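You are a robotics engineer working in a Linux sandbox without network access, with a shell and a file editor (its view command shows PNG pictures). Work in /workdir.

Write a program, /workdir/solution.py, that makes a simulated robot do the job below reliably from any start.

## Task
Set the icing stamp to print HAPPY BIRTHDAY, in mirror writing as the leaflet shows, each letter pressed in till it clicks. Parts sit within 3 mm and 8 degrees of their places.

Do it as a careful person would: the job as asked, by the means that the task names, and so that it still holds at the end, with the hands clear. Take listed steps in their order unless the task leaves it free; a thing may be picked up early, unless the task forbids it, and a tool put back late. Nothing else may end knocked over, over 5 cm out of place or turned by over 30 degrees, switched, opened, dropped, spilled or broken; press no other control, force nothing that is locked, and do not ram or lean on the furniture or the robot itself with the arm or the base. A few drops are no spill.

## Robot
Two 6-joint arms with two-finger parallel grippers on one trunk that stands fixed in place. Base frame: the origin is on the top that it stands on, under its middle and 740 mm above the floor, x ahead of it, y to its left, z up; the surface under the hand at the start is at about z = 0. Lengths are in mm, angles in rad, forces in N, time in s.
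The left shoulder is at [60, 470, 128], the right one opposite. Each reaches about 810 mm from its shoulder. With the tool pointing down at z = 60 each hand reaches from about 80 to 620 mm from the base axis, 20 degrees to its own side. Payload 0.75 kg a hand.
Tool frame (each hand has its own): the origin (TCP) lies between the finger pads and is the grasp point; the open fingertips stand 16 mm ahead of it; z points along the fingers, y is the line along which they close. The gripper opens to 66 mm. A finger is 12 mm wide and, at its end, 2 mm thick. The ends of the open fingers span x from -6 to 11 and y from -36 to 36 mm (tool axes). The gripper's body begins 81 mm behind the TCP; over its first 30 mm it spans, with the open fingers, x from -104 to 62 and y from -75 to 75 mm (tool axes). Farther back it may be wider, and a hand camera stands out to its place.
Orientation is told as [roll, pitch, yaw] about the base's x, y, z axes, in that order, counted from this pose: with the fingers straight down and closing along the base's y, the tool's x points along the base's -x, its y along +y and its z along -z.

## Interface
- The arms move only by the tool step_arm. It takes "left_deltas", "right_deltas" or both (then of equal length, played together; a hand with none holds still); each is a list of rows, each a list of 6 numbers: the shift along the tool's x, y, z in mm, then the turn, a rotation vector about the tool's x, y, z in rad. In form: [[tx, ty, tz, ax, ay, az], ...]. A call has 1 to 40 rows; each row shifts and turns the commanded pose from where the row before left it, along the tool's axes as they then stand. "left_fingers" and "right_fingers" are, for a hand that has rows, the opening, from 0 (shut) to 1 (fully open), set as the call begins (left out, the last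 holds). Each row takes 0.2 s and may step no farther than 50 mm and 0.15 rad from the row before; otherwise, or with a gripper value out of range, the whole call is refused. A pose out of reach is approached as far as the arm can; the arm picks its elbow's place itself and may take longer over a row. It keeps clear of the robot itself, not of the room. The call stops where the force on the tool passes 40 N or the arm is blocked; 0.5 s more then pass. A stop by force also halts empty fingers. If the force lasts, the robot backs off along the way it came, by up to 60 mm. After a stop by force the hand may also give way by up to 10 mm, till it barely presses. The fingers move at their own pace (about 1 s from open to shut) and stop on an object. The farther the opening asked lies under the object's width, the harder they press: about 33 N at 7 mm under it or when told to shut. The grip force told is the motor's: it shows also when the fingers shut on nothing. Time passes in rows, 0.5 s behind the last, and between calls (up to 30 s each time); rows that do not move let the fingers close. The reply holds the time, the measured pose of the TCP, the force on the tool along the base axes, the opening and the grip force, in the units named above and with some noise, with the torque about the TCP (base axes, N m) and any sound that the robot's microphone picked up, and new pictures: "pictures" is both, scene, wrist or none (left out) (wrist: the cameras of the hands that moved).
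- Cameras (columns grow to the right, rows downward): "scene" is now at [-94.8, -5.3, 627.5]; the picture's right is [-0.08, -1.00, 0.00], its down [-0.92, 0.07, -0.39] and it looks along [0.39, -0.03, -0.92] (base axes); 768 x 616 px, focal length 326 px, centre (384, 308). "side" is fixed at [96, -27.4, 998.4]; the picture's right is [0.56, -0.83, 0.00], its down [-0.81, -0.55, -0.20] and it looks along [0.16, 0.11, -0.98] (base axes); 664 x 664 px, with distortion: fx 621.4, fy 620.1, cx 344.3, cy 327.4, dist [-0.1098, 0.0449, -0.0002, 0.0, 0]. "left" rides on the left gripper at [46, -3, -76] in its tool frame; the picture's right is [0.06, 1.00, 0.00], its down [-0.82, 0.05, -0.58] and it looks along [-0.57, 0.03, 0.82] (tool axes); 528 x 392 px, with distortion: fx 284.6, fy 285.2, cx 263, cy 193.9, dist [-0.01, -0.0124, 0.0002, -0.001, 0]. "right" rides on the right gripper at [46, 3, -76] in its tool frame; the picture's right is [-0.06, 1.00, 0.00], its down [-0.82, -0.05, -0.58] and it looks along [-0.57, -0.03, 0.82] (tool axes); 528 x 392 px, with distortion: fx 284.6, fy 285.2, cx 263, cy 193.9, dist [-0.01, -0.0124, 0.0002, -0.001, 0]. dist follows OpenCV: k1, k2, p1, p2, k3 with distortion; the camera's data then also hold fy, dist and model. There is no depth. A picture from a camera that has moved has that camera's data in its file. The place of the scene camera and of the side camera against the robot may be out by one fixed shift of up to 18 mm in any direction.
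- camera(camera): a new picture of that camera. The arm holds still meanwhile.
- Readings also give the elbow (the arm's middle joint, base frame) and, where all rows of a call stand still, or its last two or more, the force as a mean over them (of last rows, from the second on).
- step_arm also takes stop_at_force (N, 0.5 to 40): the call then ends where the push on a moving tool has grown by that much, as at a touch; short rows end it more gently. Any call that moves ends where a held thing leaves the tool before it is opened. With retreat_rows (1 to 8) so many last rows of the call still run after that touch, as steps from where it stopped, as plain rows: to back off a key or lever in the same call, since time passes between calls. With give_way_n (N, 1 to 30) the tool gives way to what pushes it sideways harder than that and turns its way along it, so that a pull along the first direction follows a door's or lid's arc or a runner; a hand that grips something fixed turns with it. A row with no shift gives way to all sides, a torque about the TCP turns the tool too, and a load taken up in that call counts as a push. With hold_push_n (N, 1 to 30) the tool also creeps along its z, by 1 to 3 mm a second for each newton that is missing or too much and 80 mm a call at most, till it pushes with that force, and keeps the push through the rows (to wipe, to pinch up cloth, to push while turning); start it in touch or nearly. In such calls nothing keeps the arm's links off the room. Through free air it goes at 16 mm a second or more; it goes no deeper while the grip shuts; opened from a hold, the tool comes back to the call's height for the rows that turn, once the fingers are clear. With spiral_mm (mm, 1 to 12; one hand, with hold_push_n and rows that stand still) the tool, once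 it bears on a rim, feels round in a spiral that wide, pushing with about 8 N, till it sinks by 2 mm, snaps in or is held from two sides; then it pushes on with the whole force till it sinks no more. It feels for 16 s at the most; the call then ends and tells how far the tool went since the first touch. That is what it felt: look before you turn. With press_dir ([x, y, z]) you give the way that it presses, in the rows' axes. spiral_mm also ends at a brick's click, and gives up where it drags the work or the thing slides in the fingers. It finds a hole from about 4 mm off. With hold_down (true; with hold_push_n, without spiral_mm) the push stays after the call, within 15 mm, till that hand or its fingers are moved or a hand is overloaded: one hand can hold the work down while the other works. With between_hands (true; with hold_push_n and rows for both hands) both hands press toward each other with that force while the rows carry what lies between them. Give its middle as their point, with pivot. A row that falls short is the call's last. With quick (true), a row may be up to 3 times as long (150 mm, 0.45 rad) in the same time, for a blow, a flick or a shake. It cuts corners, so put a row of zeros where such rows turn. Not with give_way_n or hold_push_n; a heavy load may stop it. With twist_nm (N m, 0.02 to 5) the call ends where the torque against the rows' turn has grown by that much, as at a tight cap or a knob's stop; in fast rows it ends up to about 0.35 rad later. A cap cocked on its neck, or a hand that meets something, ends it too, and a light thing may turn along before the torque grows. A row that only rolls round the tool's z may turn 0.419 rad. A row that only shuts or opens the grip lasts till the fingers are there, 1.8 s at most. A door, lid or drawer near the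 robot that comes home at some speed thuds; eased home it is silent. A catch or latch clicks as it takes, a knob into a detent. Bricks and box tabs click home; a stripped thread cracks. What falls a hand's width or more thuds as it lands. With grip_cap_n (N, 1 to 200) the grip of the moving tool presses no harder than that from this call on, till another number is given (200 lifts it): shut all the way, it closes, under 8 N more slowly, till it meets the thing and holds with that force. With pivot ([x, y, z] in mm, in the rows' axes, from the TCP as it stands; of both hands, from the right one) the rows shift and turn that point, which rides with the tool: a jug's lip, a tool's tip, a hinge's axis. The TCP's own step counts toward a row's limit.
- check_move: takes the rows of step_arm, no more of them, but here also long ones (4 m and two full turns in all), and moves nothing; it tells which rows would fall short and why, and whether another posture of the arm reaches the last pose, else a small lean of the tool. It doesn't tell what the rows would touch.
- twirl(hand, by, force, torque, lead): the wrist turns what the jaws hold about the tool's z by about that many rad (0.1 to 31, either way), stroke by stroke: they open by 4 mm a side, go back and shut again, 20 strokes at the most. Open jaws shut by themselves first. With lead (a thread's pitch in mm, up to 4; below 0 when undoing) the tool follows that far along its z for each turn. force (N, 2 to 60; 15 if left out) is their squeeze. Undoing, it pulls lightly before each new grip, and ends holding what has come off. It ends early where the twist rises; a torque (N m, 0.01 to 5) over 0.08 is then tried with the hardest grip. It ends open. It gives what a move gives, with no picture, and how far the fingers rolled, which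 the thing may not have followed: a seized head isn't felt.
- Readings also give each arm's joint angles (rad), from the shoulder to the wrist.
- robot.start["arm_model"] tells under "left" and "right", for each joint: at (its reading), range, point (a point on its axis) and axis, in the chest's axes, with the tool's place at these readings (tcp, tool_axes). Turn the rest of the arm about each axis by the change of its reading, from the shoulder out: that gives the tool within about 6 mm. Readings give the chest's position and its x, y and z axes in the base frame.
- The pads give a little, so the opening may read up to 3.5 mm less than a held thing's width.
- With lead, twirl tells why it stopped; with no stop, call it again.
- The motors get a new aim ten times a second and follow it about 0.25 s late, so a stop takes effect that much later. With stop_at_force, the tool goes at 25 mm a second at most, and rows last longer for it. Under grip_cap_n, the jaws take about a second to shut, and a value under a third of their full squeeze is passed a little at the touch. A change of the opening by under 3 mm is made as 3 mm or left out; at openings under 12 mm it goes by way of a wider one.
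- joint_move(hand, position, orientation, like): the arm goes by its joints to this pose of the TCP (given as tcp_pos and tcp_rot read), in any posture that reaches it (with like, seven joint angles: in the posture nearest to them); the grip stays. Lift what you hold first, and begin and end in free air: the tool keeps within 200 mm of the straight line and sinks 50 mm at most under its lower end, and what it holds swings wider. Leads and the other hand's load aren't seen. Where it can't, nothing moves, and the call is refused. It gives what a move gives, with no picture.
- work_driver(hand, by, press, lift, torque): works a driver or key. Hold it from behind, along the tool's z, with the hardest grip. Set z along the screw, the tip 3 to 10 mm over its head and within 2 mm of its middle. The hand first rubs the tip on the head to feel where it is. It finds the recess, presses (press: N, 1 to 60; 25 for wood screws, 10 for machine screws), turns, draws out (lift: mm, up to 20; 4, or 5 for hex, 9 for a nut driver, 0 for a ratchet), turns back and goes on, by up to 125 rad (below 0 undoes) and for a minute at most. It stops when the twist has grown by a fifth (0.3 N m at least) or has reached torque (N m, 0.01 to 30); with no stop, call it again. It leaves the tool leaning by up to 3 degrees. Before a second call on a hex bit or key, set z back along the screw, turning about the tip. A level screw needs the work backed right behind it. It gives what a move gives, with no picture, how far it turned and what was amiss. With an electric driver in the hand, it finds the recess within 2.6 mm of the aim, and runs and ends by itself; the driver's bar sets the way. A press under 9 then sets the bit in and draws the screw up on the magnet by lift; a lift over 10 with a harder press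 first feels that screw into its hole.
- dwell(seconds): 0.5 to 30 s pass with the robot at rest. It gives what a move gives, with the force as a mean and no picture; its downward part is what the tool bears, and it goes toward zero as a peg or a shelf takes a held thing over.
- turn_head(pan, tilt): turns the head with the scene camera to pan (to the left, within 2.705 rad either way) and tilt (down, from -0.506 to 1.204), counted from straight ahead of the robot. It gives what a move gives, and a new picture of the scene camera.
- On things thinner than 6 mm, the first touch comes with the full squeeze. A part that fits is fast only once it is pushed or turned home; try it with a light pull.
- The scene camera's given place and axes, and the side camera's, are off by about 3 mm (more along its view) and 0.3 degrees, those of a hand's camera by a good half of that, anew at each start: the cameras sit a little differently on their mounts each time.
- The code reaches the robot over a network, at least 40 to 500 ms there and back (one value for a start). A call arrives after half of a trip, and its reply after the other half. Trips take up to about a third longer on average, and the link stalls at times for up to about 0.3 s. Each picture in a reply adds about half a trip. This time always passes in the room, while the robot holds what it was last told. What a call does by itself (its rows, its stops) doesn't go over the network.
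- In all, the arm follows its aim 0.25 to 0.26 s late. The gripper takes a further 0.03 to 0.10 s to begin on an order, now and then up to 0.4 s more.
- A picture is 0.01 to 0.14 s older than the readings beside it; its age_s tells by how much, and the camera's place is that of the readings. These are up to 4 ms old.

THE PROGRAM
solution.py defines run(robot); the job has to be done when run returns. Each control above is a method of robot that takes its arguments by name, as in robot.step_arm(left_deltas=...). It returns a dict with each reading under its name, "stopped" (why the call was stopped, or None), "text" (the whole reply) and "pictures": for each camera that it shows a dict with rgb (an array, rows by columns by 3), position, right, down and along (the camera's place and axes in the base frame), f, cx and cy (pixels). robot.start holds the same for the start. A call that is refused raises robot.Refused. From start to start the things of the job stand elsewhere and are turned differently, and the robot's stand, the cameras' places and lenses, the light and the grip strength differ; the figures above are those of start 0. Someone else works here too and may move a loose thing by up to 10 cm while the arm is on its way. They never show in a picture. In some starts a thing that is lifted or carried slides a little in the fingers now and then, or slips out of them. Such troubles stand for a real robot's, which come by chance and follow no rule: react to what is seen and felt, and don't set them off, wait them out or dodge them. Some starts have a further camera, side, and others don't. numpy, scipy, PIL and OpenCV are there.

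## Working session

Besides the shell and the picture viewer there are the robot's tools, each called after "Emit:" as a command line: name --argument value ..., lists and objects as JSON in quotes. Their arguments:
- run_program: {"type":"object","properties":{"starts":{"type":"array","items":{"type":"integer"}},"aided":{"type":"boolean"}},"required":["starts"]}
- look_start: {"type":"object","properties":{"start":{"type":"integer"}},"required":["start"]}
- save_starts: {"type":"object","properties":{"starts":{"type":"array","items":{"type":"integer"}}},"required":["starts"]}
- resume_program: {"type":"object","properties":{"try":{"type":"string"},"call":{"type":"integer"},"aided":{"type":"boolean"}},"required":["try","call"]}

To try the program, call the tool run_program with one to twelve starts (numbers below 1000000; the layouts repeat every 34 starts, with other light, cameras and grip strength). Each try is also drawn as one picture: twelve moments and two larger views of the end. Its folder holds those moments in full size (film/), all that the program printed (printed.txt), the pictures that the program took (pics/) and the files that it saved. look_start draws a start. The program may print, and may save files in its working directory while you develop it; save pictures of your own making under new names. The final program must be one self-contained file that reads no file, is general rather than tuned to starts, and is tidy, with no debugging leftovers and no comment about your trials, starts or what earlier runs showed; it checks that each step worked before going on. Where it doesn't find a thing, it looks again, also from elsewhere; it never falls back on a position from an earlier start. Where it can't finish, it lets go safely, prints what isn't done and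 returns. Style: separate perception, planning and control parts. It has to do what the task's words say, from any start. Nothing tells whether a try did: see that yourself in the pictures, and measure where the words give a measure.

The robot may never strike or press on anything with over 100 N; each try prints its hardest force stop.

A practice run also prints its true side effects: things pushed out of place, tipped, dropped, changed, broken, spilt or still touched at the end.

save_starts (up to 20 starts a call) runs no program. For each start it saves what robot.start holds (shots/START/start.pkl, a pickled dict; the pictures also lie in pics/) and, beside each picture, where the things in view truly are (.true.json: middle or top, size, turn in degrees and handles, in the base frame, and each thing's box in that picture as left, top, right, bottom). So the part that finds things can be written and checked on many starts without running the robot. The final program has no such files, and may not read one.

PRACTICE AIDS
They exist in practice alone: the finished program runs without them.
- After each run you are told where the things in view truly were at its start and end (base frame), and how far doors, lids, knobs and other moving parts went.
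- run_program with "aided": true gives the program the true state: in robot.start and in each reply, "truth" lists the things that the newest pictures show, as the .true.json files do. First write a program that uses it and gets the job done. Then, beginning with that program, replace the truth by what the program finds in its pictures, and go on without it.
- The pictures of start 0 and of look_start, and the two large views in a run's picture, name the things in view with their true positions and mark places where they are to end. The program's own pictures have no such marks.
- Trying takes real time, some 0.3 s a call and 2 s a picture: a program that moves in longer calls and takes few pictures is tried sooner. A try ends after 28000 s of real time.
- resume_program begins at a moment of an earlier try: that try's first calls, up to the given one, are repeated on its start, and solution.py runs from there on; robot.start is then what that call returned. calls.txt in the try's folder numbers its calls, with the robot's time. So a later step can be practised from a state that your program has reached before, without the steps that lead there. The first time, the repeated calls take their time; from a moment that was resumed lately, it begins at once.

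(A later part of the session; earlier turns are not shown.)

```bash
cd /workdir && cat src/c_calib.py src/d_plan.py
```

```text
# ---- The arms' own errors ---------------------------------------------------
class Calibration:
    """The constant errors of one arm's joint readings, learnt from its pictures of the stamp."""
    JOINT_SPREAD = 3 * DEG
    PICTURE_SPREAD = np.array([0.7 * DEG, 0.7 * DEG, 0.25 * DEG, 0.5, 0.5, 0.7])

    def __init__(self, linkage):
        self.linkage = linkage
        self.offsets = np.zeros(6)
        self.sights = []

    def tool(self, angles):
        return self.linkage.tool(angles + self.offsets)

    def add(self, angles, fit):
        seen = inverse(self.tool(angles)) @ fit.pose @ frame(origin=RIM * Z)
        covariance = fit.covariance + np.diag(self.PICTURE_SPREAD ** 2)
        self.sights.append((angles, seen, np.linalg.inv(np.linalg.cholesky(covariance))))

    def solve(self, stamp, spread):
        """Updates the offsets and returns the stamp's pose, known beforehand within `spread` (x, y, yaw)."""
        def placed(change):
            return frame(rot_z(change[2]) @ stamp[:3, :3], stamp[:3, 3] + [*change[:2], 0])

        def residuals(unknown):
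            rims = placed(unknown[6:]) @ frame(origin=RIM * Z)
            misses = [weight @ difference(self.linkage.tool(angles + unknown[:6]) @ seen, rims)
                      for angles, seen, weight in self.sights]
            return np.concatenate([*misses, unknown[:6] / self.JOINT_SPREAD, unknown[6:] / spread])

        result = least_squares(residuals, np.r_[self.offsets, 0, 0, 0], loss="soft_l1", f_scale=2,
                               x_scale=[0.01] * 6 + [3, 3, 0.01])
        self.offsets = result.x[:6]
        return placed(result.x[6:])


# =============================================================================
# Planning
# =============================================================================
@dataclass
class Solid:
    """A box, or a cylinder about its z."""
    pose: np.ndarray
    half: tuple
    round: bool = False


def pillar(x, y, radius, height):
    return Solid(frame(origin=(x, y, 0)), (radius, radius, height), True)


def leaflet_solids(x, low, high):
    """The leaning board over a foot line, and the prop behind it."""
    middle, half = (low + high) / 2, (high - low) / 2 - 4
    board = frame(rot_y(26 * DEG), (x, middle, 0)) @ frame(origin=(30, 0, 150))
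    return [Solid(board, (30, half, 150)), Solid(frame(origin=(x + 150, middle, 0)), (50, half, 265))]


ROBOT_SOLIDS = [pillar(0, 0, 44, 22), Solid(frame(rot_y(-12 * DEG)), (30, 30, 700), True),
                *(pillar(60, y, radius, height) for y in (-470, 470) for radius, height in ((112, 25), (85, 190)))]
SIDE_WALL = Solid(frame(origin=(300, 698, 0)), (900, 100, 1200))
TALL_KIT = Solid(frame(origin=(340, -470, 0)), (100, 120, 205))


class Room:
    """What the hand has to keep clear of."""

    def __init__(self, solids):
        self.axes = np.array([solid.pose[:3, :3] for solid in solids])
        self.middles = np.array([solid.pose[:3, 3] for solid in solids])
        self.halves = np.array([solid.half for solid in solids], float)
        self.round = np.array([solid.round for solid in solids])

    def distances(self, points):
        local = abs((points[None] - self.middles[:, None]) @ self.axes)
        local[self.round, :, 0] = np.hypot(local[self.round, :, 0], local[self.round, :, 1])
        local[self.round, :, 1] = 0
        excess = local - self.halves[:, None]
        return (np.linalg.norm(np.maximum(excess, 0), axis=2) + np.minimum(excess.max(2), 0)).min(0)


def hand_at(tip, yaw, tilt=0.0):
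    """The tool pose with the fingers' ends at a point, the camera opposite `yaw` and lowered by `tilt`."""
    rotation = rot_z(yaw) @ rot_y(-tilt) @ TOOL_DOWN
    return frame(rotation, np.asarray(tip, float) - rotation @ TIP)


def backed(pose, length):
    """A tool pose drawn back from its work, halfway between straight up and along the fingers."""
    return shifted(pose, length * unit(Z - pose[:3, 2]))


def line(start, end, shift=30.0, turn=0.1):
    """Evenly spaced poses after `start`, up to `end`."""
    change = difference(end, start)
    count = int(np.ceil(max(np.linalg.norm(change[:3]) / turn, np.linalg.norm(change[3:]) / shift, 1)))
    return [frame(from_rotvec(change[:3] * part) @ start[:3, :3], start[:3, 3] + change[3:] * part)
            for part in np.arange(1, count + 1) / count]


class Planner:
    """Clearances and paths for one arm."""
    FINGER_MARGIN, BODY_MARGIN, LINK_RADIUS = 3.0, 7.0, 52.0
    TRAVEL_HEIGHTS = (45.0, 80.0, 130.0, 220.0, 320.0)
    TRAVEL_MARGIN = 8.0

    def __init__(self, linkage):
        self.linkage = linkage
        self.shapes = {}

    def clearance(self, pose, opening, room, laden=False):
        """The room to spare round the arm at a pose; below zero it is too close or out of reach."""
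        if not self.linkage.reaches(pose):
            return -np.inf
        if round(opening) not in self.shapes:
            self.shapes[round(opening)] = hand_points(round(opening))
        fingers, body = (apply(pose, points) for points in self.shapes[round(opening)])
        angles = self.linkage.solve(pose)
        elbow, wrist, _ = self.linkage.chain(angles)
        links = np.vstack([np.linspace(elbow, wrist, 6), apply(pose, np.outer([-130, -165, -230], Z))])
        parts = [(fingers, self.FINGER_MARGIN), (body, self.BODY_MARGIN), (links, self.LINK_RADIUS),
                 (self.linkage.crank(angles)[None], 32.0)]
        if laden:
            parts.append((apply(pose, TIP[None]), 17.0))
        margins = np.concatenate([np.full(len(points), margin) for points, margin in parts])
        gaps = room.distances(np.vstack([points for points, _ in parts])) - margins
        return float(min(gaps.min(), body[:, 2].min() - self.BODY_MARGIN))

    def raised(self, pose, height):
        return self.linkage.drawn_in(shifted(pose, max(height - apply(pose, TIP)[2], 0) * Z))

    def swing(self, start, end):
        """Poses in which the joints turn evenly while the fingertips keep to an even arc."""
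        first, last = self.linkage.solve(start), self.linkage.solve(end)
        axis = self.linkage.shoulder * [1, 1, 0]
        tips = [apply(pose, TIP) - axis for pose in (start, end)]
        polar = np.array([[heading(tip), np.hypot(*tip[:2]), tip[2]] for tip in tips])
        arc = np.linalg.norm((polar[1] - polar[0]) * [polar[:, 1].max(), 1, 1])
        count = int(np.ceil(max(arc / 28, np.linalg.norm(last - first) / 0.11, 1)))
        path = []
        for part in np.arange(1, count + 1) / count:
            rotation = self.linkage.tool(first + (last - first) * part)[:3, :3]
            azimuth, radius, height = polar[0] + (polar[1] - polar[0]) * part
            tip = axis + [radius * np.cos(azimuth), radius * np.sin(azimuth), height]
            path.append(self.linkage.drawn_in(frame(rotation, tip - rotation @ TIP)))
        return path

    def route(self, start, goal, opening, room, laden=False):
        """The lowest clear path that rises, swings over and comes down on the goal, or None."""
        best = (-np.inf, None)
        for height in self.TRAVEL_HEIGHTS:
            first, last = self.raised(start, height), self.raised(goal, height)
            for detour, swing in enumerate(self.swings(first, last)):
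                spare = self.TRAVEL_MARGIN
                for pose in swing:
                    spare = min(spare, self.clearance(pose, opening, room, laden)) if spare > -1 else spare
                merit = spare - height / 60 - 0.5 * detour
                if spare > -1 and merit > best[0]:
                    best = (merit, line(start, first) + swing + line(last, goal))
                if spare == self.TRAVEL_MARGIN:
                    return best[1]
        return best[1]

    def swings(self, start, end):
        """The direct swing, then some in which the hand turns upright at an easy reach."""
        yield self.swing(start, end)
        ends = np.array([self.linkage.solve(start), self.linkage.solve(end)])
        height = max(apply(start, TIP)[2], apply(end, TIP)[2])
        inward = -np.sign(self.linkage.shoulder[1])
        for azimuth in (inward * np.clip(inward * ends[:, 0].mean(), 0.35, 1.1), inward * 0.8):
            tip = self.linkage.shoulder * [1, 1, 0] + rot_z(azimuth) @ [330, 0, height]
            stops = [start, *(hand_at(tip, azimuth - np.clip(roll, -2.8, 2.8)) for roll in ends[:, 5]), end]
            yield [pose for a, b in zip(stops, stops[1:]) for pose in self.swing(a, b)]


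@dataclass(eq=False)
class Tile:
    """What is known of a loose tile: first its spot, after a close look its pose, then its letter."""
    spot: np.ndarray
    pose: np.ndarray = None
    letter: str = None
    setbacks: int = 0

    def put(self, pose):
        self.pose, self.spot = pose, pose[:2, 3].copy()

    @property
    def solid(self):
        if self.pose is None:
            return pillar(*self.spot, 18, 23)
        return Solid(self.pose @ frame(origin=LETTER_HEIGHT / 2 * Z), TILE_HALF + 1 + LETTER_HEIGHT / 2 * Z)


@dataclass
class Workplace:
    """What is known of the table."""
    stamp: np.ndarray = None
    leaflets: list = field(default_factory=list)
    tiles: list = field(default_factory=list)
    seated: list = field(default_factory=list)
    blanks: list = field(default_factory=list)

    def room(self, without=None):
        kit_edge = min([-170.0] + [tile.spot[1] - 35 for tile in self.tiles])
        solids = ROBOT_SOLIDS + [SIDE_WALL, TALL_KIT, Solid(frame(origin=(330, kit_edge - 250, 0)), (200, 250, 28))]
        for foot in self.leaflets:
            solids += leaflet_solids(*foot)
        if self.stamp is not None:
            solids.append(Solid(self.stamp, (*STAMP_HALF, RIM)))
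            solids += [Solid(self.stamp @ socket_pose(index), TILE_HALF + LETTER_HEIGHT * Z) for index in self.seated]
        return Room(solids + [tile.solid for tile in self.tiles if tile is not without])

    def may_be_tile(self, spot, eye):
        """Whether a white spot, seen from `eye`, is neither a part of something known nor already ruled out."""
        point = np.r_[spot, 14.0]
        ray = unit(point - eye)
        top = RIM + (15 if self.seated else 2)
        covers = [Solid(self.stamp, (*(STAMP_HALF - 3), top))] + ROBOT_SOLIDS + [SIDE_WALL]
        for x, low, high in self.leaflets:
            covers += leaflet_solids(x - 5, low - 10, high + 10)
        sight = point - ray * np.arange(0, 300, 3.0)[:, None]
        ruled_out = any(np.linalg.norm(spot - blank) < 12 for blank in self.blanks)
        return -215 < spot[1] < 570 and spot[0] < 630 and not ruled_out and Room(covers).distances(sight).min() > 0

    def note_spots(self, spots, eye):
        """Adds the spots that belong to no known tile."""
        for spot in spots:
            if self.may_be_tile(spot, eye) and all(np.linalg.norm(spot - tile.spot) > 16 for tile in self.tiles):
                self.tiles.append(Tile(spot))


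@dataclass
class Grip:
    """A way to take a tile: the arm, the tool's pose in the tile's frame and the opening beforehand."""
    side: str
    hold: np.ndarray
    opening: float
    spare: float


@dataclass
class Move:
    """A grip, and the pose in which the tile is let go."""
    grip: Grip
    place: np.ndarray


def grip_width(hold):
    return 2 * float(abs(hold[:3, 1]) @ (TILE_HALF + LETTER_HEIGHT / 2 * Z))


def hold_toward(pose, toward, tilt, rise=0.0):
    return inverse(pose) @ hand_at(pose[:3, 3] + rise * Z, heading(toward), tilt)


def level_axes(pose):
    return [sign * axis for axis in pose[:3, :3].T if abs(axis[2]) < 0.5 for sign in (1, -1)]


class Tactics:
    """Chooses where to look from, how to take a tile and where to put it.

    A lying tile is taken with the hand leaning over its letter and set down with the hand leaning
    the other way, which stands it up. Where there is no room for that, it is first put elsewhere.
    """
    HOVER = 30.0
    TAKE_TILT, LEAVE_TILT = 45 * DEG, -37 * DEG
    SETTING_RISE = 2.5
    AMPLE = 6.0

    def __init__(self, planners, workplace):
        self.planners, self.workplace = planners, workplace

    # ---- Looking
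    def stamp_viewpoints(self, side, count):
        """Poses from which the stamp is seen, as unlike as can be, the most upright one first."""
        planner, room = self.planners[side], self.workplace.room()
        centre = apply(self.workplace.stamp, RIM * Z)
        azimuth = heading(centre - planner.linkage.shoulder)
        poses = []
        leans = [np.zeros(3)] + [rot_z(azimuth + way * DEG) @ Y * -angle * DEG
                                 for way in (0, 40, -40, 90, -90, 180) for angle in (25, 42)]
        for lean, yaw in product(leans, np.arange(-150, 151, 50) * DEG):
            rotation = from_rotvec(lean) @ rot_z(azimuth + yaw) @ TOOL_DOWN
            if (rotation @ [-0.33, 0, 0.94])[2] > -0.68:
                continue
            options = (frame(rotation, centre - rotation @ [20 - 0.33 * far, 0, far]) for far in (100, 140, 190, 250, 320))
            poses += islice((pose for pose in options if apply(pose, TIP)[2] > 90
                             and planner.clearance(pose, FULL_OPENING, room) > 30), 1)
        if not poses:
            return []
        angles = np.array([planner.linkage.solve(pose) for pose in poses])
        chosen = [int(np.argmin([distance(pose, self.workplace.stamp) / 100 + 3 * pose[2, 2] for pose in poses]))]
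        while len(chosen) < min(count, len(poses)):
            unlike = np.linalg.norm((angles[:, None] - angles[chosen]) * [3, 3, 3, 2, 2, 0.7], axis=2).min(1)
            chosen.append(int(unlike.argmax()))
        return [poses[index] for index in chosen[:1] + sorted(chosen[1:], key=lambda index: angles[index, 5])]

    def viewpoint(self, spot, used):
        """The arm and the pose for a look down on a spot, from a side unlike the `used` poses'."""
        room, options = self.workplace.room(), []
        for side, planner in self.planners.items():
            azimuth = heading(spot - planner.linkage.shoulder[:2])
            for yaw, tilt in product(np.arange(-135, 136, 45) * DEG, np.array([0, -15, -30, -42, 15, 30]) * DEG):
                pose = backed(hand_at((*spot, 12), azimuth + yaw, tilt), 58)
                alike = max([pose[:3, 0] @ other[:3, 0] + 1 for other in used], default=0)
                options.append((abs(tilt + 8 * DEG) + 0.05 * abs(yaw) + 0.7 * alike + 0.6 * (side == "right"), side, pose))
        for _, side, pose in sorted(options, key=lambda option: option[0]):
            if self.planners[side].clearance(pose, FULL_OPENING, room) > Planner.TRAVEL_MARGIN:
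                return side, pose
        return None

    # ---- Gripping
    def spare(self, side, tool, opening, room):
        planner = self.planners[side]
        spare = planner.clearance(tool, opening, room)
        return spare if spare < 0 else min(spare, planner.clearance(backed(tool, self.HOVER), opening, room))

    def grips(self, side, pose, holds, room):
        """Those of the holds, each given with a cost, for which there is room; the best first."""
        options = []
        for hold, cost in holds:
            for gap, extra in ((14, 0), (9, 2)):
                opening = grip_width(hold) + gap
                spare = self.spare(side, pose @ hold, opening, room)
                if spare > 0:
                    options.append((cost + extra - min(spare, self.AMPLE), Grip(side, hold, opening, spare - extra)))
                if spare > self.AMPLE or spare == -np.inf:
                    break
        return [grip for _, grip in sorted(options, key=lambda option: option[0])]

    def turning_holds(self, pose):
        """Holds from which a quarter turn brings the letter nearer to the top."""
        sides = level_axes(pose) if pose[2, 2] < -0.8 else [] if is_upright(pose) else [-pose[:3, 2]]
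        return [(hold_toward(pose, toward, self.TAKE_TILT), 0) for toward in sides]

    def shifting_holds(self, pose):
        holds = [(hold_toward(pose, toward, tilt * DEG), abs(tilt) / 20)
                 for toward in level_axes(pose) for tilt in (0, 12, -12, 24, -24, 36, -36, 45)]
        return [(hold, cost + 2 * abs(hold[2, 1])) for hold, cost in holds]

    def setting_holds(self, index):
        """Holds on an upright tile with which the left hand fits over a socket."""
        room, holds = self.workplace.room(), []
        for toward, tilt in product((X, -X), (0, 12, -12, 24, -24)):
            hold = hold_toward(frame(), toward, tilt * DEG, self.SETTING_RISE + abs(tilt) / 20)
            tool = self.workplace.stamp @ socket_pose(index, 12) @ hold
            spare = self.spare("left", tool, grip_width(hold) + 10, room)
            if spare > 0:
                holds.append((hold, abs(tilt) / 3 + (toward[0] < 0) - min(spare, self.AMPLE)))
        return holds

    def setting_grip(self, tile, index):
        """The grip with which a tile goes straight into its socket, or None."""
        if not is_upright(tile.pose):
            return None
        holds, room = self.setting_holds(index), self.workplace.room(tile)
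        grips = self.grips("left", tile.pose, holds, room)
        if not grips and tile.letter in REVERSIBLE:
            tile.put(tile.pose @ HALF_TURN)
            grips = self.grips("left", tile.pose, holds, room)
        return grips[0] if grips else None

    # ---- Putting down
    def free_spots(self, near, room):
        """Spots in easy reach of the left arm with room round them, the nearest first."""
        spots = ground_grid(np.arange(100.0, 520, 18), np.arange(-90.0, 410, 18), 10).reshape(-1, 3)
        reach = np.linalg.norm((spots - self.planners["left"].linkage.shoulder)[:, :2], axis=1)
        gaps = room.distances(spots)
        cost = np.linalg.norm(spots[:, :2] - near, axis=1) + 2 * np.maximum(abs(reach - 400) - 90, 0) - 3 * gaps.clip(0, 55)
        return [spots[index, :2] for index in np.argsort(cost) if gaps[index] > 32 and 240 < reach[index] < 570]

    def prospect(self, pose, room, index):
        """The room that the left hand will have for its next step with a tile."""
        if not is_upright(pose):
            return max([grip.spare for grip in self.grips("left", pose, self.turning_holds(pose), room)], default=-1)
        if index is not None:
            return max([grip.spare for grip in self.grips("left", pose, self.setting_holds(index), room)], default=-1)
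        return min(self.spare("left", pose @ hold_toward(frame(), toward, 0), 34, room) for toward in (X, -X))

    def placing(self, tile, grip, turn, index):
        """A move that puts a gripped tile where it is handy, after the hand's tilt has changed by `turn`."""
        room = self.workplace.room(tile)
        tool = tile.pose @ grip.hold
        rotation = from_rotvec(-turn * tool[:3, 1]) @ tile.pose[:3, :3]
        height = abs(rotation[2]) @ TILE_HALF + LETTER_HEIGHT * (rotation[2, 2] < -0.8) + 0.7
        shoulder = self.planners[grip.side].linkage.shoulder[:2]
        spots = [spot for spot in self.free_spots(tile.spot, room) if np.linalg.norm(spot - shoulder) < 690]
        best = (0, None)
        for count, spot in enumerate(spots):
            for yaw in np.array([0, 30, -30, 60, -60, 90, -90, 120, -120, 150, -150, 180]) * DEG:
                place = frame(rot_z(yaw) @ rotation, (*spot, height))
                spare = self.spare(grip.side, place @ grip.hold, grip.opening, room)
                if spare > best[0]:
                    best = max(best, (min(spare, self.prospect(levelled(place), room, index)), Move(grip, place)),
                               key=lambda option: option[0])
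                if best[0] > self.AMPLE + 2 - count / 10:
                    return best[1]
        return best[1]

    def move(self, tile, index=None):
        """The next move that brings a tile nearer to standing ready for its socket (if known), or None."""
        room = self.workplace.room(tile)
        turning = (self.turning_holds(tile.pose), self.LEAVE_TILT - self.TAKE_TILT)
        shifting = (self.shifting_holds(tile.pose), 0.0)
        for least in (2.0, 0.0):
            for side, (holds, turn) in product(("left", "right"), (turning, shifting)):
                grips = [grip for grip in self.grips(side, tile.pose, holds, room) if grip.spare > least - 2 * (not least)]
                for grip in grips[:3]:
                    move = self.placing(tile, grip, turn, index)
                    if move is not None:
                        return move
        return None
```

```bash
cd /workdir && cat src/f_arm.py src/g_job.py dev_tail.py e3.py build.py lib.py
```

```text
# =============================================================================
# Control
# =============================================================================
class Setback(Exception):
    """A step did not go as planned."""


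class Arm:
    """Moves one arm to true poses, making up for the errors of its readings and the friction of its joints."""
    FRICTION = np.array([5.5, 8.0, 6.0, 2.0, 1.5, 5.0]) * 1e-3
    SMALLEST_TURN = np.array([1.0, 1.0, 1.5, 7.0, 7.0, 7.0]) * 1e-3

    def __init__(self, robot, side):
        self.robot, self.side = robot, side
        self.linkage = Linkage(side)
        self.calibration = Calibration(self.linkage)
        self.planner = Planner(self.linkage)
        self.opening = FULL_OPENING
        self.laden = False
        self.read(robot.start)
        self.command = self.reading
        self.sag, self.friction = np.zeros(6), self.FRICTION.copy()
        self.mount = inverse(self.reading) @ stated_camera_pose(robot.start["pictures"][side])

    # ---- Readings
    def read(self, reply):
        rotation = Rotation.from_euler("xyz", reply[f"{self.side}_tcp_rot"]).as_matrix() @ TOOL_DOWN
        self.reading = frame(rotation, reply[f"{self.side}_tcp_pos"])
        self.angles = self.linkage.solve(self.reading)
        self.width = float(reply[f"{self.side}_width"])
        self.force = np.array(reply[f"{self.side}_contact_force"], float)
        self.reply = reply

    @property
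    def pose(self):
        return self.calibration.tool(self.angles)

    @property
    def lag(self):
        """How far each joint's command lies ahead of the joint."""
        return self.linkage.solve(self.command) - self.angles

    def look(self):
        self.send([self.command], pictures="wrist")
        return View(self.reply["pictures"][self.side], self.pose @ self.mount)

    # ---- Commands
    def send(self, commands, **options):
        """Plays commanded poses; the pictures come with the last call."""
        poses = [self.command]
        for command in commands:
            poses += line(poses[-1], command, 48.0, 0.145)
        steps = [inverse(a) @ b for a, b in zip(poses, poses[1:])]
        rows = [[float(value) for value in (*step[:3, 3], *to_rotvec(step[:3, :3]))] for step in steps]
        pictures = {"pictures": options.pop("pictures")} if "pictures" in options else {}
        options[f"{self.side}_fingers"] = self.opening / FULL_OPENING
        for first in range(0, len(rows), 40):
            options[f"{self.side}_deltas"] = rows[first:first + 40]
            self.read(self.robot.step_arm(**options, **(pictures if first + 40 >= len(rows) else {})))
            self.command = poses[min(first + 40, len(rows))]
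            if self.reply["stopped"]:
                self.command = self.reading
                raise Setback(f"the {self.side} arm was stopped: {self.reply['stopped']}")

    def aim(self, pose):
        """The joint readings at which the tool truly has a pose."""
        return self.linkage.solve(pose) - self.calibration.offsets

    def travel(self, path):
        """Runs along a path, to within the play of the joints."""
        commands = [self.linkage.tool(self.aim(pose) + self.sag) for pose in path]
        self.send(commands + commands[-1:])
        self.sag = np.clip(self.sag, self.lag - self.friction, self.lag + self.friction)

    def fine_aim(self, goal):
        """Like `aim`, but wrist joints that are nearly right stay, and the large joints make up for them."""
        aim = self.aim(goal)
        aim[3:] = np.where(abs(aim - self.angles) > self.SMALLEST_TURN, aim, self.angles)[3:]
        tip = apply(self.calibration.tool(aim), TIP)
        effects = [(apply(self.calibration.tool(aim + turn), TIP) - tip) / 1e-4 for turn in 1e-4 * np.eye(6)[:3]]
        aim[:3] += np.linalg.solve(np.transpose(effects), apply(goal, TIP) - tip)
        return aim

    def advance(self, goal, boost=0.0, **options):
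        """A short move in which each joint's command leads it by its sag and friction."""
        before, lag, aim = self.angles, self.lag, self.fine_aim(goal)
        ways = np.sign(aim - before) * (abs(aim - before) > self.SMALLEST_TURN)
        lead = self.sag + ways * (self.friction + boost)
        count = len(line(self.pose, goal, 7.0, 0.04))
        commands = [self.linkage.tool(np.where(ways != 0, angles + lead, before + lag))
                    for angles in np.linspace(before, aim, count + 1)[1:]]
        self.send(commands + commands[-1:], **options)
        return ways, (self.angles - before) * ways > 1e-3

    def settle(self, goal, shift=1.0, turn=DEG, tries=6):
        """Moves to a nearby pose in free air and corrects till it is there, learning how the joints lag."""
        boost = np.zeros(6)
        for count in range(tries):
            miss = difference(self.pose @ frame(origin=TIP), goal @ frame(origin=TIP))
            if np.linalg.norm(miss[3:] * [1, 1, 0.6]) < shift and np.linalg.norm(miss[:3]) < turn:
                break
            ways, moved = self.advance(goal, boost)
            surprise = (self.lag - self.sag - ways * self.friction) * moved
            self.sag += surprise * (0.4 if count else 0.7)
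            self.friction = np.clip(self.friction + 0.15 * bool(count) * ways * surprise, 0, 2.5 * self.FRICTION)
            boost = (boost + 2e-3) * ((ways != 0) & ~moved)

    def go(self, goal, room):
        path = self.planner.route(self.pose, goal, self.opening, room, self.laden)
        if path is None:
            raise Setback(f"the {self.side} arm has no clear path")
        self.travel(path)

    def set_fingers(self, opening):
        self.opening = opening
        self.send([self.command] * 5)


class Job:
    """The job from start to end; each step checks its outcome and raises Setback if it is amiss."""
    PARKING = {"left": hand_at((260, 450, 320), -0.1), "right": hand_at((290, -420, 320), 0.2)}
    GAZE = {"pan": 0.4, "tilt": 1.05}

    def __init__(self, robot):
        self.robot = robot
        self.arms = {side: Arm(robot, side) for side in ("left", "right")}
        self.workplace = Workplace(leaflets=[(430, -700, 600)])
        self.tactics = Tactics({side: arm.planner for side, arm in self.arms.items()}, self.workplace)
        self.scene_shift = np.zeros(3)
        self.calibrated = set()
        self.parked = set()

    # ---- Getting ready
    def park(self, side):
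        if side not in self.parked:
            self.arms[side].go(self.PARKING[side], self.workplace.room())
            self.parked.add(side)

    def use(self, side):
        """An arm, with the other one out of its way."""
        self.park("right" if side == "left" else "left")
        self.parked.discard(side)
        if side not in self.calibrated:
            self.calibrate(self.arms[side])
        return self.arms[side]

    def scene_view(self):
        for side in ("right", "left"):
            self.park(side)
        picture = self.robot.turn_head(**self.GAZE)["pictures"]["scene"]
        return View(picture, shifted(stated_camera_pose(picture), self.scene_shift))

    def prepare(self):
        """Finds the stamp and the leaflets, and ties the left arm and the scene camera to the stamp."""
        view = self.scene_view()
        stamp = find_stamp(view)
        if stamp is None:
            raise Setback("the stamp is not to be seen")
        seen = fit_stamp(view, stamp, [0.004, 0.004, 0.02, 5, 5, 8], (2, 1.5, 1.5)).pose
        self.workplace.stamp = laid_flat(seen)
        self.workplace.leaflets = [(x - 20, low - 20, high + 20) for x, low, high in find_leaflets(view)]
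        self.use("left")
        self.scene_shift = self.workplace.stamp[:3, 3] - seen[:3, 3]
        view.pose = shifted(view.pose, self.scene_shift)
        self.workplace.leaflets = find_leaflets(view)
        self.workplace.note_spots(find_tile_spots(view), view.pose[:3, 3])
        self.use("right")

    def calibrate(self, arm):
        """Learns where the camera sits on the hand and, from looks at the stamp, the errors of the joints."""
        first, workplace = not self.calibrated, self.workplace
        expected, spread = workplace.stamp, [12, 12, 0.4 * DEG] if first else [1, 1, 0.2 * DEG]
        stamp, fingers = expected, []
        for pose in self.tactics.stamp_viewpoints(arm.side, 10 if first else 6):
            arm.go(pose, workplace.room())
            view = arm.look()
            if not fingers:
                fingers = [fit_fingers(View(arm.reply["pictures"][arm.side], arm.mount))]
                arm.mount = inverse(fingers[0].pose) @ arm.mount
                view.pose = arm.pose @ arm.mount
            guess = stamp
            if len(arm.calibration.sights) < 3:
                yaws = heading(stamp[:3, 0]) + np.arange(-10, 10.1, 1.5) * DEG
                guess = search_stamp(view, stamp[:2, 3], yaws, 45, (-16, -8, 0, 8, 16))[1]
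            fit = fit_stamp(view, guess, [0.08] * 3 + [10] * 3, (5, 4, 3, 2, 1.5))
            if fit.matched > 60 and fit.share > 0.5:
                arm.calibration.add(arm.angles, fit)
                stamp = arm.calibration.solve(expected, np.array(spread))
        if first:
            workplace.stamp = stamp
        self.calibrated.add(arm.side)

    def survey(self):
        view = self.scene_view()
        self.workplace.note_spots(find_tile_spots(view), view.pose[:3, 3])

    # ---- Looking at tiles
    def inspect(self, tile):
        """Finds a tile's pose and the side of its letter; reads the letter if it is on top."""
        used, body, evidence = [], None, np.zeros(4)
        for _ in range(4):
            viewpoint = self.tactics.viewpoint(tile.spot, used)
            if viewpoint is None:
                break
            arm = self.use(viewpoint[0])
            arm.opening = FULL_OPENING
            arm.go(viewpoint[1], self.workplace.room())
            used.append(viewpoint[1])
            view = arm.look()
            fit = find_resting_tile(view, tile.spot, 14) if body is None else fit_tile(view, body, RESTING, 6)
            if fit is None:
                if body is None and len(used) > 1:
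                    break
                continue
            body, tile.spot = fit.pose, fit.pose[:2, 3]
            evidence += letter_evidence(view, letter_sides(body))
            second, first = np.sort(evidence)[-2:]
            if first - second > 3 or len(used) == 4:
                tile.put(levelled(letter_sides(body)[evidence.argmax()]))
                if not is_upright(tile.pose) or self.read(tile, view, letter_sides(body)[evidence.argmax()]):
                    return
        self.workplace.tiles.remove(tile)
        self.workplace.blanks.append(tile.spot)
        raise Setback(f"no tile is to be made out at {tile.spot.round()}")

    def read(self, tile, view, pose):
        reading = read_letter(view, pose)
        if reading is not None:
            tile.letter = reading[0]
            tile.put(levelled(reading[1]))
        return reading is not None

    # ---- Handling tiles
    def take(self, tile, grip):
        """Takes a tile and lifts it clear."""
        arm = self.use(grip.side)
        arm.opening = grip.opening
        hover = backed(tile.pose @ grip.hold, Tactics.HOVER)
        arm.go(hover, self.workplace.room())
        fit = fit_tile(arm.look(), tile.pose, RESTING, 8)
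        if fit is None:
            tile.pose = None
            raise Setback("a tile is not where it was")
        tile.put(levelled(fit.pose))
        goal = shifted(tile.pose, np.clip(fit.pose[2, 3] - tile.pose[2, 3], -2.5, 2.5) * Z) @ grip.hold
        arm.settle(backed(goal, 20), 1.5)
        arm.settle(goal, 1.5, tries=2)
        arm.set_fingers(0)
        if abs(arm.width + 1 - grip_width(grip.hold)) > 2.5:
            tile.pose = None
            raise Setback(f"the fingers shut to {arm.width:.0f} mm")
        arm.laden = True
        arm.travel(line(arm.pose, backed(goal, Tactics.HOVER)))
        return arm

    def carry(self, tile, move):
        """Takes a tile, puts it down as planned and looks at how it has come to rest."""
        arm = self.take(tile, move.grip)
        goal = move.place @ move.grip.hold
        arm.go(backed(goal, Tactics.HOVER), self.workplace.room(tile))
        arm.settle(backed(goal, 12), 2.0, tries=2)
        arm.settle(goal, 2.0, tries=1)
        arm.set_fingers(move.grip.opening)
        arm.laden = False
        tile.put(levelled(move.place))
        arm.travel(line(arm.pose, backed(goal, Tactics.HOVER)))
        view = arm.look()
        fit = fit_tile(view, tile.pose, RESTING, 7)
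        if fit is None or is_upright(tile.pose) and not self.read(tile, view, fit.pose):
            tile.pose = None
        elif not is_upright(tile.pose):
            tile.put(levelled(fit.pose))

    def fetch(self, index):
        """A tile that stands ready for a socket, and the grip for it."""
        tiles = self.workplace.tiles
        while True:
            fitting = [tile for tile in tiles if tile.letter == TEXT[index]] or [tile for tile in tiles if not tile.letter]
            if not fitting:
                raise Setback(f"no {TEXT[index]} is to be found")
            tile = min(fitting, key=lambda tile: (tile.setbacks, tile.pose is None,
                                                  np.linalg.norm(tile.spot - self.workplace.stamp[:2, 3])))
            if tile.pose is None:
                self.inspect(tile)
                continue
            grip = self.tactics.setting_grip(tile, index) if tile.letter else None
            if grip is not None:
                return tile, grip
            move = self.tactics.move(tile, index if tile.letter else None)
            if move is None:
                tile.setbacks += 1
                raise Setback(f"the tile at {tile.spot.round()} cannot be taken")
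            self.carry(tile, move)

    # ---- Setting tiles
    def sight_socket(self, arm, hold, stamp):
        """One look that tells how the tile sits in the fingers and where the stamp is."""
        view = arm.look()
        tile = fit_tile(view, arm.pose @ inverse(hold), [1.5 * DEG, 6 * DEG, 1.5 * DEG, 3, 0.5, 2], 4, arm.pose[:3, :3])
        fit = fit_stamp(view, stamp, [0.3 * DEG, 0.3 * DEG, DEG, 4, 4, 2], (8, 6, 4, 3, 2), self.workplace.seated)
        if tile is None:
            raise Setback("the tile is not to be seen in the fingers")
        return inverse(tile.pose) @ arm.pose, fit.pose

    def insert(self, tile, grip, index):
        arm = self.take(tile, grip)
        hold, stamp, depth = grip.hold, self.workplace.stamp, RIM - FLOOR
        arm.go(stamp @ socket_pose(index, depth + 26) @ hold, self.workplace.room(tile))
        hold, stamp = self.sight_socket(arm, hold, stamp)
        arm.settle(stamp @ socket_pose(index, depth + 8) @ hold, 1.5)
        hold, stamp = self.sight_socket(arm, hold, stamp)
        arm.settle(stamp @ socket_pose(index, depth + 2.5) @ hold, 0.7, tries=8)
        self.press(arm, hold, stamp, index)
        arm.set_fingers(30)
        arm.laden = False
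        arm.travel(line(arm.pose, shifted(arm.pose, 35 * Z)))
        self.workplace.tiles.remove(tile)
        self.workplace.seated.append(index)
        self.workplace.stamp = laid_flat(stamp)
        arm.look()


import pickle, sys, functools, traceback
np.set_printoptions(linewidth=200,suppress=True,precision=1)
LOG=[];CALLS=[0];TRACE=open('trace.txt','w')
def say(*a): print(f'[{CALLS[0]}]',*a,file=TRACE,flush=True)
class Spy:
    def __init__(s,robot): s._r=robot;s.start=robot.start;s.Refused=robot.Refused
    def __getattr__(s,name):
        f=getattr(s._r,name)
        def g(**k):
            CALLS[0]+=1;r=f(**k)
            extra=[l for l in r['text'].split('\n') if l and not l.startswith(('time','left','right','chest','head','truth'))]
            if r['stopped'] or extra: say('   reply',r['stopped'],[e[:300] for e in extra])
            return r
        return g
def wrap_(owner,name,show):
    f=owner[name] if isinstance(owner,dict) else getattr(owner,name)
    @functools.wraps(f)
    def g(*a,**k):
        r=f(*a,**k);show(r,*a,**k);return r
    if isinstance(owner,dict): owner[name]=g
    else: setattr(owner,name,g)
def _look(r,arm):
    p={k:v for k,v in arm.reply['pictures'][arm.side].items() if k!='rgb'}
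    LOG.append(dict(call=CALLS[0],side=arm.side,pic=p,pose=arm.pose,mount=arm.mount,angles=arm.angles,where=sys._getframe(2).f_code.co_name,fits=[],seated=list(JOB[0].workplace.seated),stamp=JOB[0].workplace.stamp))
wrap_(Arm,'look',_look)
def _fit(kind):
    def show(r,view,guess,*a,**k):
        c=sys._getframe(2).f_code.co_name
        if c in('find_resting_tile','<listcomp>'): return
        if LOG: LOG[-1]['fits'].append((kind,guess,r and r.pose))
        d='' if r is None else difference(r.pose,guess)*[57.3,57.3,57.3,1,1,1] if np.shape(guess)==(4,4) else r.pose[:3,3]-[*guess[:2],0]
        say('  ',c,kind,r and (r.matched,r.expected),d)
    return show
wrap_(globals(),'fit_tile',_fit('tile'));wrap_(globals(),'find_resting_tile',_fit('rest'));wrap_(globals(),'fit_stamp',_fit('stamp'))
wrap_(globals(),'read_letter',lambda r,*a:say('   read',r and r[0]))
wrap_(globals(),'letter_evidence',lambda r,*a:say('   evidence',r))
wrap_(Tactics,'move',lambda r,s,t,*a:say('move',t.spot,t.letter,r and (r.grip.side,round(r.grip.spare,1),'U' if is_upright(r.place) else 's',r.place[:2,3])))
wrap_(Job,'fetch',lambda r,s,i:say('SET',i,TEXT[i],r[0].spot))
wrap_(Job,'calibrate',lambda r,s,arm:say('calibrated',arm.side,len(arm.calibration.sights),arm.calibration.offsets/DEG))
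wrap_(Workplace,'note_spots',lambda r,s,*a:say('spots',len(s.tiles),[t.spot.round().tolist() for t in s.tiles if t.pose is None],s.leaflets))
_settle=Arm.settle
def settle_(self,goal,*a,**k):
    c=CALLS[0];_settle(self,goal,*a,**k);m=difference(self.pose@frame(origin=TIP),goal@frame(origin=TIP))
    say('     settle',a,CALLS[0]-c,m*[57.3,57.3,57.3,1,1,1])
Arm.settle=settle_
JOB=[]
wrap_(Job,'__init__',lambda r,s,*a:JOB.append(s))
def press(self,arm,hold,stamp,index):
    def state(tag):
        P=inverse(stamp@socket_pose(index))@arm.pose@inverse(hold);b=apply(P,[0,0,-10])
        say(tag,'bottom',b+[0,0,10],to_rotvec(P[:3,:3])/DEG,'force',arm.force,'width',arm.width)
    state('before')
    down=[float(x) for x in -arm.pose[2,:3]]
    try: arm.send([arm.command]*5,hold_push_n=[15,22,28][index%3],spiral_mm=3,press_dir=down)
    except Setback as e: say(e)
    say(arm.reply['text'][:700] if index<1 else '');state('after')
    arm.command=arm.reading
Job.press=press
def run(robot):
    job=Job(Spy(robot))
    try:
        job.prepare()
        for i in range(13):
            for k in range(3):
                try:
                    job.insert(*job.fetch(i),i);break
                except Setback as e:
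                    say('SETBACK',e)
                    if any(a.laden for a in job.arms.values()): raise
        job.survey()
    finally: pickle.dump(LOG,open('log.pkl','wb'))
import glob,sys
parts=sorted(glob.glob('/workdir/src/*.py'))+sys.argv[1:]
open('/workdir/solution.py','w').write(''.join(open(p).read() for p in parts).rstrip()+'\n')
import glob as _g
for _f in sorted(_g.glob('/workdir/src/*.py')): exec(compile(open(_f).read(),_f,'exec'))
import pickle,json,glob,sys,time
from mont import mont
np.set_printoptions(linewidth=200,suppress=True,precision=2)
def tool_of(r,h): return frame(Rotation.from_euler('xyz',r[h+'_tcp_rot']).as_matrix()@TOOL_DOWN,r[h+'_tcp_pos'])
def draw_tile(v,pose,size=22,out=160,txt='',im=None,edges=None):
    c=v.project(pose[:3,3]);s=out/(2*size*v.scale_at(pose[:3,3]))
    M=np.array([[s,0,out/2-s*c[0]],[0,s,out/2-s*c[1]]]);im=cv2.warpAffine(v.rgb[...,::-1].astype(np.uint8),M,(out,out),flags=cv2.INTER_CUBIC)
    f=lambda P:((v.project(apply(pose,P))-c)*s+out/2).round().astype(int)
    for e in edges or [tile_edges(v,pose)]:
        for p in f(e.points): cv2.circle(im,tuple(map(int,p)),1,(0,200,0),-1)
    a,b=f(np.array([[0,0,10],[0,0,18.]]));cv2.line(im,tuple(map(int,a)),tuple(map(int,b)),(255,0,0),1)
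    cv2.putText(im,txt,(2,12),0,.42,(0,0,0),1);return im
```

```bash
cd /workdir && ls runs/009_start13 && grep -n -E "SET|before|after|reply|SETBACK|stamp" runs/009_start13/trace.txt | sed -n 12,140p | cut -c1-260
```

```text
calls.txt
film
film.png
log.pkl
pics
printed.txt
solution.py
trace.txt
14:[27]    calibrate stamp (186, 258) [-0.1 -1.7 -1.   1.2  0.4  0.2]
15:[29]    calibrate stamp (202, 228) [-0.9  0.6 -0.3 -0.9 -1.2 -0.1]
16:[31]    calibrate stamp (196, 224) [-2.1  0.  -0.2  0.4 -1.6 -0.1]
17:[33]    calibrate stamp (163, 219) [ 1.2  0.5 -0.   2.2  0.7  0.3]
18:[36]    calibrate stamp (228, 260) [-1.9 -0.6 -0.  -0.2 -1.9  0.1]
19:[38]    calibrate stamp (200, 260) [-1.2  0.3 -0.1  0.9 -0.3 -0.5]
46:[75] SETBACK no tile is to be made out at [427. 210.]
81:[135] SET 0 H [204.5 -19.2]
86:[149]    sight_socket stamp (90, 106) [-0.3 -0.   0.  -0.4  0.1  0.1]
89:[151]    sight_socket stamp (72, 97) [-0.2 -0.   0.  -0.   0.   0.1]
91:[154] before bottom [ 0.1 -0.1  9.6] [-0.1 -0.3 -0.2] force [-3.5  6.5  0. ] width 18.9
92:[155]    reply stopped in row 5 (left hand): it sank and bears again, or is held from two sides; the commanded pose is now the measured one ['the left tool went since the first touch: [-3.2, 5.9, -7.1]', 'heard: snap', 'stopped in row 5 (left hand): it sank
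114:[155] after bottom [ 1.2 -2.1  1.7] [1.7 0.6 0.3] force [ 0.6 -2.6  1.6] width 18.9
152:[217] SET 1 A [258.9 234.2]
157:[226]    sight_socket stamp (95, 109) [-0.3 -0.  -1.  -1.1  0.1  0.2]
160:[230]    sight_socket stamp (69, 96) [-0.  -0.1 -0.   0.1  0.2 -0.1]
162:[237] before bottom [ 0.5 -0.3 10.1] [-0.1 -0.2 -0.2] force [ 3.2 -4.6 -2.2] width 18.9
163:[238]    reply stopped in row 5 (left hand): it sank and bears again, or is held from two sides; the commanded pose is now the measured one ['the left tool went since the first touch: [-3.2, 3.1, -7.0]', 'heard: snap', 'stopped in row 5 (left hand): it san
166:[238] after bottom [1.6 0.  2.4] [ 1.9  1.1 -0.2] force [ 1.6 -4.4  1.9] width 18.9
167:[241] SET 2 P [331.5 287.6]
172:[249]    sight_socket stamp (91, 114) [-0.3 -0.1 -0.4 -2.1 -1.1  0.1]
175:[252]    sight_socket stamp (73, 97) [-0.2 -0.1 -0.  -0.1 -0.3  0.1]
177:[254] before bottom [-0.2  0.3  9.6] [-0.1 -0.1  0.2] force [ 2.7 -7.8 -2.2] width 18.9
178:[255]    reply stopped in row 5 (left hand): it sank and bears again, or is held from two sides; the commanded pose is now the measured one ['the left tool went since the first touch: [3.1, -4.6, -1.4]', 'heard: snap', 'stopped in row 5 (left hand): it san
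181:[255] after bottom [-5.6  8.1  1.4] [1.9 1.1 0.3] force [ 2.3 -3.1  2. ] width 18.9
213:[317] SETBACK a tile is not where it was
224:[332] SET 3 P [404.6 212.5]
229:[343]    sight_socket stamp (15, 95) [-0.  -0.  -0.3 -0.7 -1.   3.6]
232:[345]    sight_socket stamp (14, 87) [ 0.   0.   1.6 -0.1 -1.2  2.2]
234:[346] before bottom [ 0.  -0.5 10.8] [0.  0.3 0.1] force [ 1.  -0.7  3.3] width 18.9
235:[347]    reply stopped in row 5 (left hand): it sank and bears again, or is held from two sides; the commanded pose is now the measured one ['the left tool went since the first touch: [2.2, -3.2, -7.5]', 'heard: snap', 'stopped in row 5 (left hand): it san
238:[347] after bottom [-2.6  4.3 -4. ] [0.8 0.8 1.5] force [ 0.1  0.  -1.6] width 18.9
239:[350] SET 4 Y [440.7 165.5]
244:[360]    sight_socket stamp (24, 78) [ 0.   0.   0.2  1.3  3.  -0.4]
247:[367]    sight_socket stamp (23, 72) [0.  0.  0.8 0.3 1.9 0.5]
249:[370] before bottom [ 0.5  0.1 10.3] [-0.2 -0.1 -0. ] force [-5.3 10.1 -0.2] width 18.9
250:[371]    reply None ['the left tool went since the first touch: [-0.6, -0.1, -0.9]']
252:[371] after bottom [-0.9  3.7  8.6] [1.8 1.  0.1] force [ 3.  -7.9  8.8] width 18.9
253:[374] SET 5 B [337.  215.2]
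258:[387]    sight_socket stamp (13, 46) [ 0.   0.  -0.1  2.2 -0.1  0.6]
261:[391]    sight_socket stamp (11, 43) [-0.  -0.  -0.6 -0.3 -1.2 -0.3]
263:[399] before bottom [-0.2  0.2 10.1] [-0.   0.1 -0. ] force [ 0.1 -2.5  3.5] width 18.9
264:[400]    reply None ['the left tool went since the first touch: [2.7, -1.1, -0.2]']
266:[400] after bottom [-3.1  1.9  8.4] [ 0.1 -0.   0.1] force [-5.7  9.1 12.5] width 18.9
267:[403] SET 6 I [208.2 -17.6]
272:[414]    sight_socket stamp (11, 40) [ 0.  -0.  -0.8 -0.2  2.   0.1]
275:[418]    sight_socket stamp (7, 38) [-0.  -0.1 -0.3 -0.3  1.5 -2.8]
277:[426] before bottom [-0.3  1.  12.2] [ 0.2  0.  -0.1] force [ 0.4 -4.2 13.4] width 18.9
278:[427]    reply None ['the left tool went since the first touch: [-1.3, 0.7, -0.2]']
280:[427] after bottom [ 0.8  0.  12.1] [-0.1  0.4 -0.5] force [-0.8  4.1  8.4] width 18.9
298:[461] SET 7 R [474.3 307.6]
303:[471]    sight_socket stamp (9, 39) [ 0.  -0.   0.5 -0.7  0.5 -0.7]
306:[476]    sight_socket stamp (8, 41) [ 0.  -0.   0.1  0.2 -0.   0.7]
308:[477] before bottom [-0.3 -0.3 10.5] [-0.2  0.  -0.1] force [-4.9  8.4 -0.2] width 18.9
309:[478]    reply None ['the left tool went since the first touch: [2.9, -1.3, -0.4]']
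311:[478] after bottom [-5.   4.9  9.3] [0.8 0.2 0.5] force [-6.5  7.   9.6] width 18.9
341:[529] SET 8 T [313.6 288.1]
346:[538]    sight_socket stamp (8, 38) [-0.  -0.  -0.2  0.2  2.1 -2.2]
349:[541]    sight_socket stamp (9, 41) [-0.  -0.  -0.3 -0.3 -1.3 -1.2]
351:[549] before bottom [-0.8  0.7 12.6] [0.3 0.  0.4] force [ 2.2 -4.6 15.2] width 18.9
352:[550]    reply None ['the left tool went since the first touch: [-0.7, 0.4, -0.2]']
354:[550] after bottom [-0.2 -0.1 12.4] [-0.5  0.2  0.6] force [-1.   4.3  9.2] width 18.9
372:[583] SET 9 H [440.8 391.9]
377:[594]    sight_socket stamp (11, 35) [ 0.  -0.  -0.4 -1.2  1.1  0.5]
380:[597]    sight_socket stamp (9, 33) [-0.  -0.  -0.5 -0.4  1.7 -0.7]
382:[599] before bottom [-0.2 -0.3 10.2] [-0.  -0.1 -0.3] force [ 3.8 -6.1 -2.2] width 18.9
383:[600]    reply None ['the left tool went since the first touch: [3.7, -1.2, -0.1]']
385:[600] after bottom [-5.7  3.5  9.9] [1.4 0.6 0.2] force [-7.4  8.1 10. ] width 18.9
386:[603] SET 10 D [370.3 396.3]
391:[613]    sight_socket stamp (7, 40) [ 0.   0.   1.   0.5 -0.4  0.9]
394:[615]    sight_socket stamp (2, 38) [-0.   0.  -0.   2.2  2.  -0.2]
396:[617] before bottom [ 0.4 -0.3  9.9] [-0.4 -0.   0. ] force [ 1.2 -1.3  3. ] width 18.9
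397:[618]    reply stopped in row 5 (left hand): it sank and bears again, or is held from two sides; the commanded pose is now the measured one ['the left tool went since the first touch: [-5.4, 1.5, -11.3]', 'stopped in row 5 (left hand): it sank and bears ag
400:[618] after bottom [ 5.  -1.  -2.6] [0.9 0.9 0.1] force [ 2.5 -3.9  1.9] width 18.9
401:[621] SETBACK no A is to be found
402:[621] SETBACK no A is to be found
403:[621] SETBACK no A is to be found
404:[621] SET 12 Y [136.9 -17.7]
409:[631]    sight_socket stamp (0, 33) [0. 0. 0. 0. 0. 0.]
412:[633]    sight_socket stamp (1, 30) [-0.   0.  -0.   0.2  0.  -0. ]
414:[641] before bottom [-0.7  0.1  9.7] [ 0.2 -0.1  0. ] force [ 7.  -9.3 -1.5] width 18.9
415:[642]    reply None ['the left tool went since the first touch: [-3.8, 3.9, -4.4]']
417:[642] after bottom [ 0.3 -1.3 -2. ] [ 2.1  1.  -0.1] force [-7.2  8.1 11.4] width 18.9
```

```bash
cd /workdir && ls runs && cat e2.py | head -60; for d in runs/008*; do ls $d; done; sed -n 92,114p runs/009_start13/trace.txt | cut -c1-900; sed -n 150,156p runs/009_start13/calls.txt | cut -c1-400
```

```text
002_start1
004_start0
005_start0
005_start10
005_start29
005_start3
006_start0
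006_start10
007_start10
007_start13
008_start10
008_start13
009_start10
009_start13
import pickle
def run(robot):
    L=Arm(robot,'left');K=L.linkage;out=[]
    def cmd(qs,tag):
        L.send([K.tool(q) for q in qs]);out.append((tag,qs[-1],L.angles,np.array(L.reply['left_joint angles']),L.force))
    for P in (hand_at((290,170,90),-1.5),):
        q=K.solve(P);L.travel(L.planner.swing(L.pose,P));d=np.array([1,1,-1,1,-1,1.])
        cmd([q-.05*d],'init');cmd([q],'init')
        for k in range(1,14): cmd([q+.0015*k*d],'up')
        q1=q+.0015*13*d
        for k in range(3):
            r=robot.dwell(seconds=3);L.read(r);out.append(('dwell',q1,L.angles,0,L.force))
        for k in range(1,24): cmd([q1-.002*k*d],'down')
        for k in range(5): cmd([q-.05*d]*2+[q-.025*d,q,q],'rep')
        for k in range(5): cmd([q-.05*d]*2+[q-f*d for f in (.035,.02,.012,.006,.003,0,0)],'slow')
        for k in range(5): cmd([q+.05*d]*2+[q+f*d for f in (.035,.02,.012,.006,.003,0,0)],'slowrev')
        for k in range(5): cmd([q+a*.04*d*(-1)**(i+k) for i,a in enumerate(np.repeat(np.linspace(1,0.05,14),1))]+[q],'dither')
    pickle.dump((q,out),open('log.pkl','wb'))
calls.txt
film
film.png
log.pkl
pics
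printed.txt
solution.py
calls.txt
film
film.png
log.pkl
pics
printed.txt
solution.py
[155]    reply stopped in row 5 (left hand): it sank and bears again, or is held from two sides; the commanded pose is now the measured one ['the left tool went since the first touch: [-3.2, 5.9, -7.1]', 'heard: snap', 'stopped in row 5 (left hand): it sank and bears again, or is held from two sides; the commanded pose is now the measured one']
[155] the left arm was stopped: stopped in row 5 (left hand): it sank and bears again, or is held from two sides; the commanded pose is now the measured one
[155] time: 384.1
left_tcp_pos: [246.1, 58.8, 52.3]
left_tcp_rot: [0.031, 0.012, 3.122]
left_contact_force: [0.6, -2.6, 1.6]
left_mean force: [0.3, -0.91, 10.0]
left_wrist_torque: [0.18, 0.07, 0.0]
left_width: 18.9
left_grasp_force: 31.7
left_joint angles: [1.145, 0.407, 0.0, 1.606, 0.002, 1.094, -2.018]
left_elbow: [132.0, 311.9, 380.0]
right_tcp_pos: [296.1, -418.7, 343.9]
right_tcp_rot: [-0.014, -0.031, 0.204]
right_contact_force: [0.0, 0.3, -0.4]
right_mean force: [0.0, 0.06, 0.04]
right_wrist_torque: [0.01, -0.04, 0.01]
right_width: 66.1
right_grasp_force: 0.0
right_joint angles: [0.227, -0.335, 0.0, 1.522, -0.016, 1.925, 0.017]
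right_elbow: [19.0, -480.1, 430.9]
left joints allow a turn abou
[155] after bottom [ 1.2 -2.1  1.7] [1.7 0.6 0.3] force [ 0.6 -2.6  1.6] width 18.9
150 368.7 s step_arm
151 369.5 s step_arm
152 370.7 s step_arm
153 371.7 s step_arm
154 372.8 s step_arm
155 384.1 s step_arm
156 386.1 s step_arm
```

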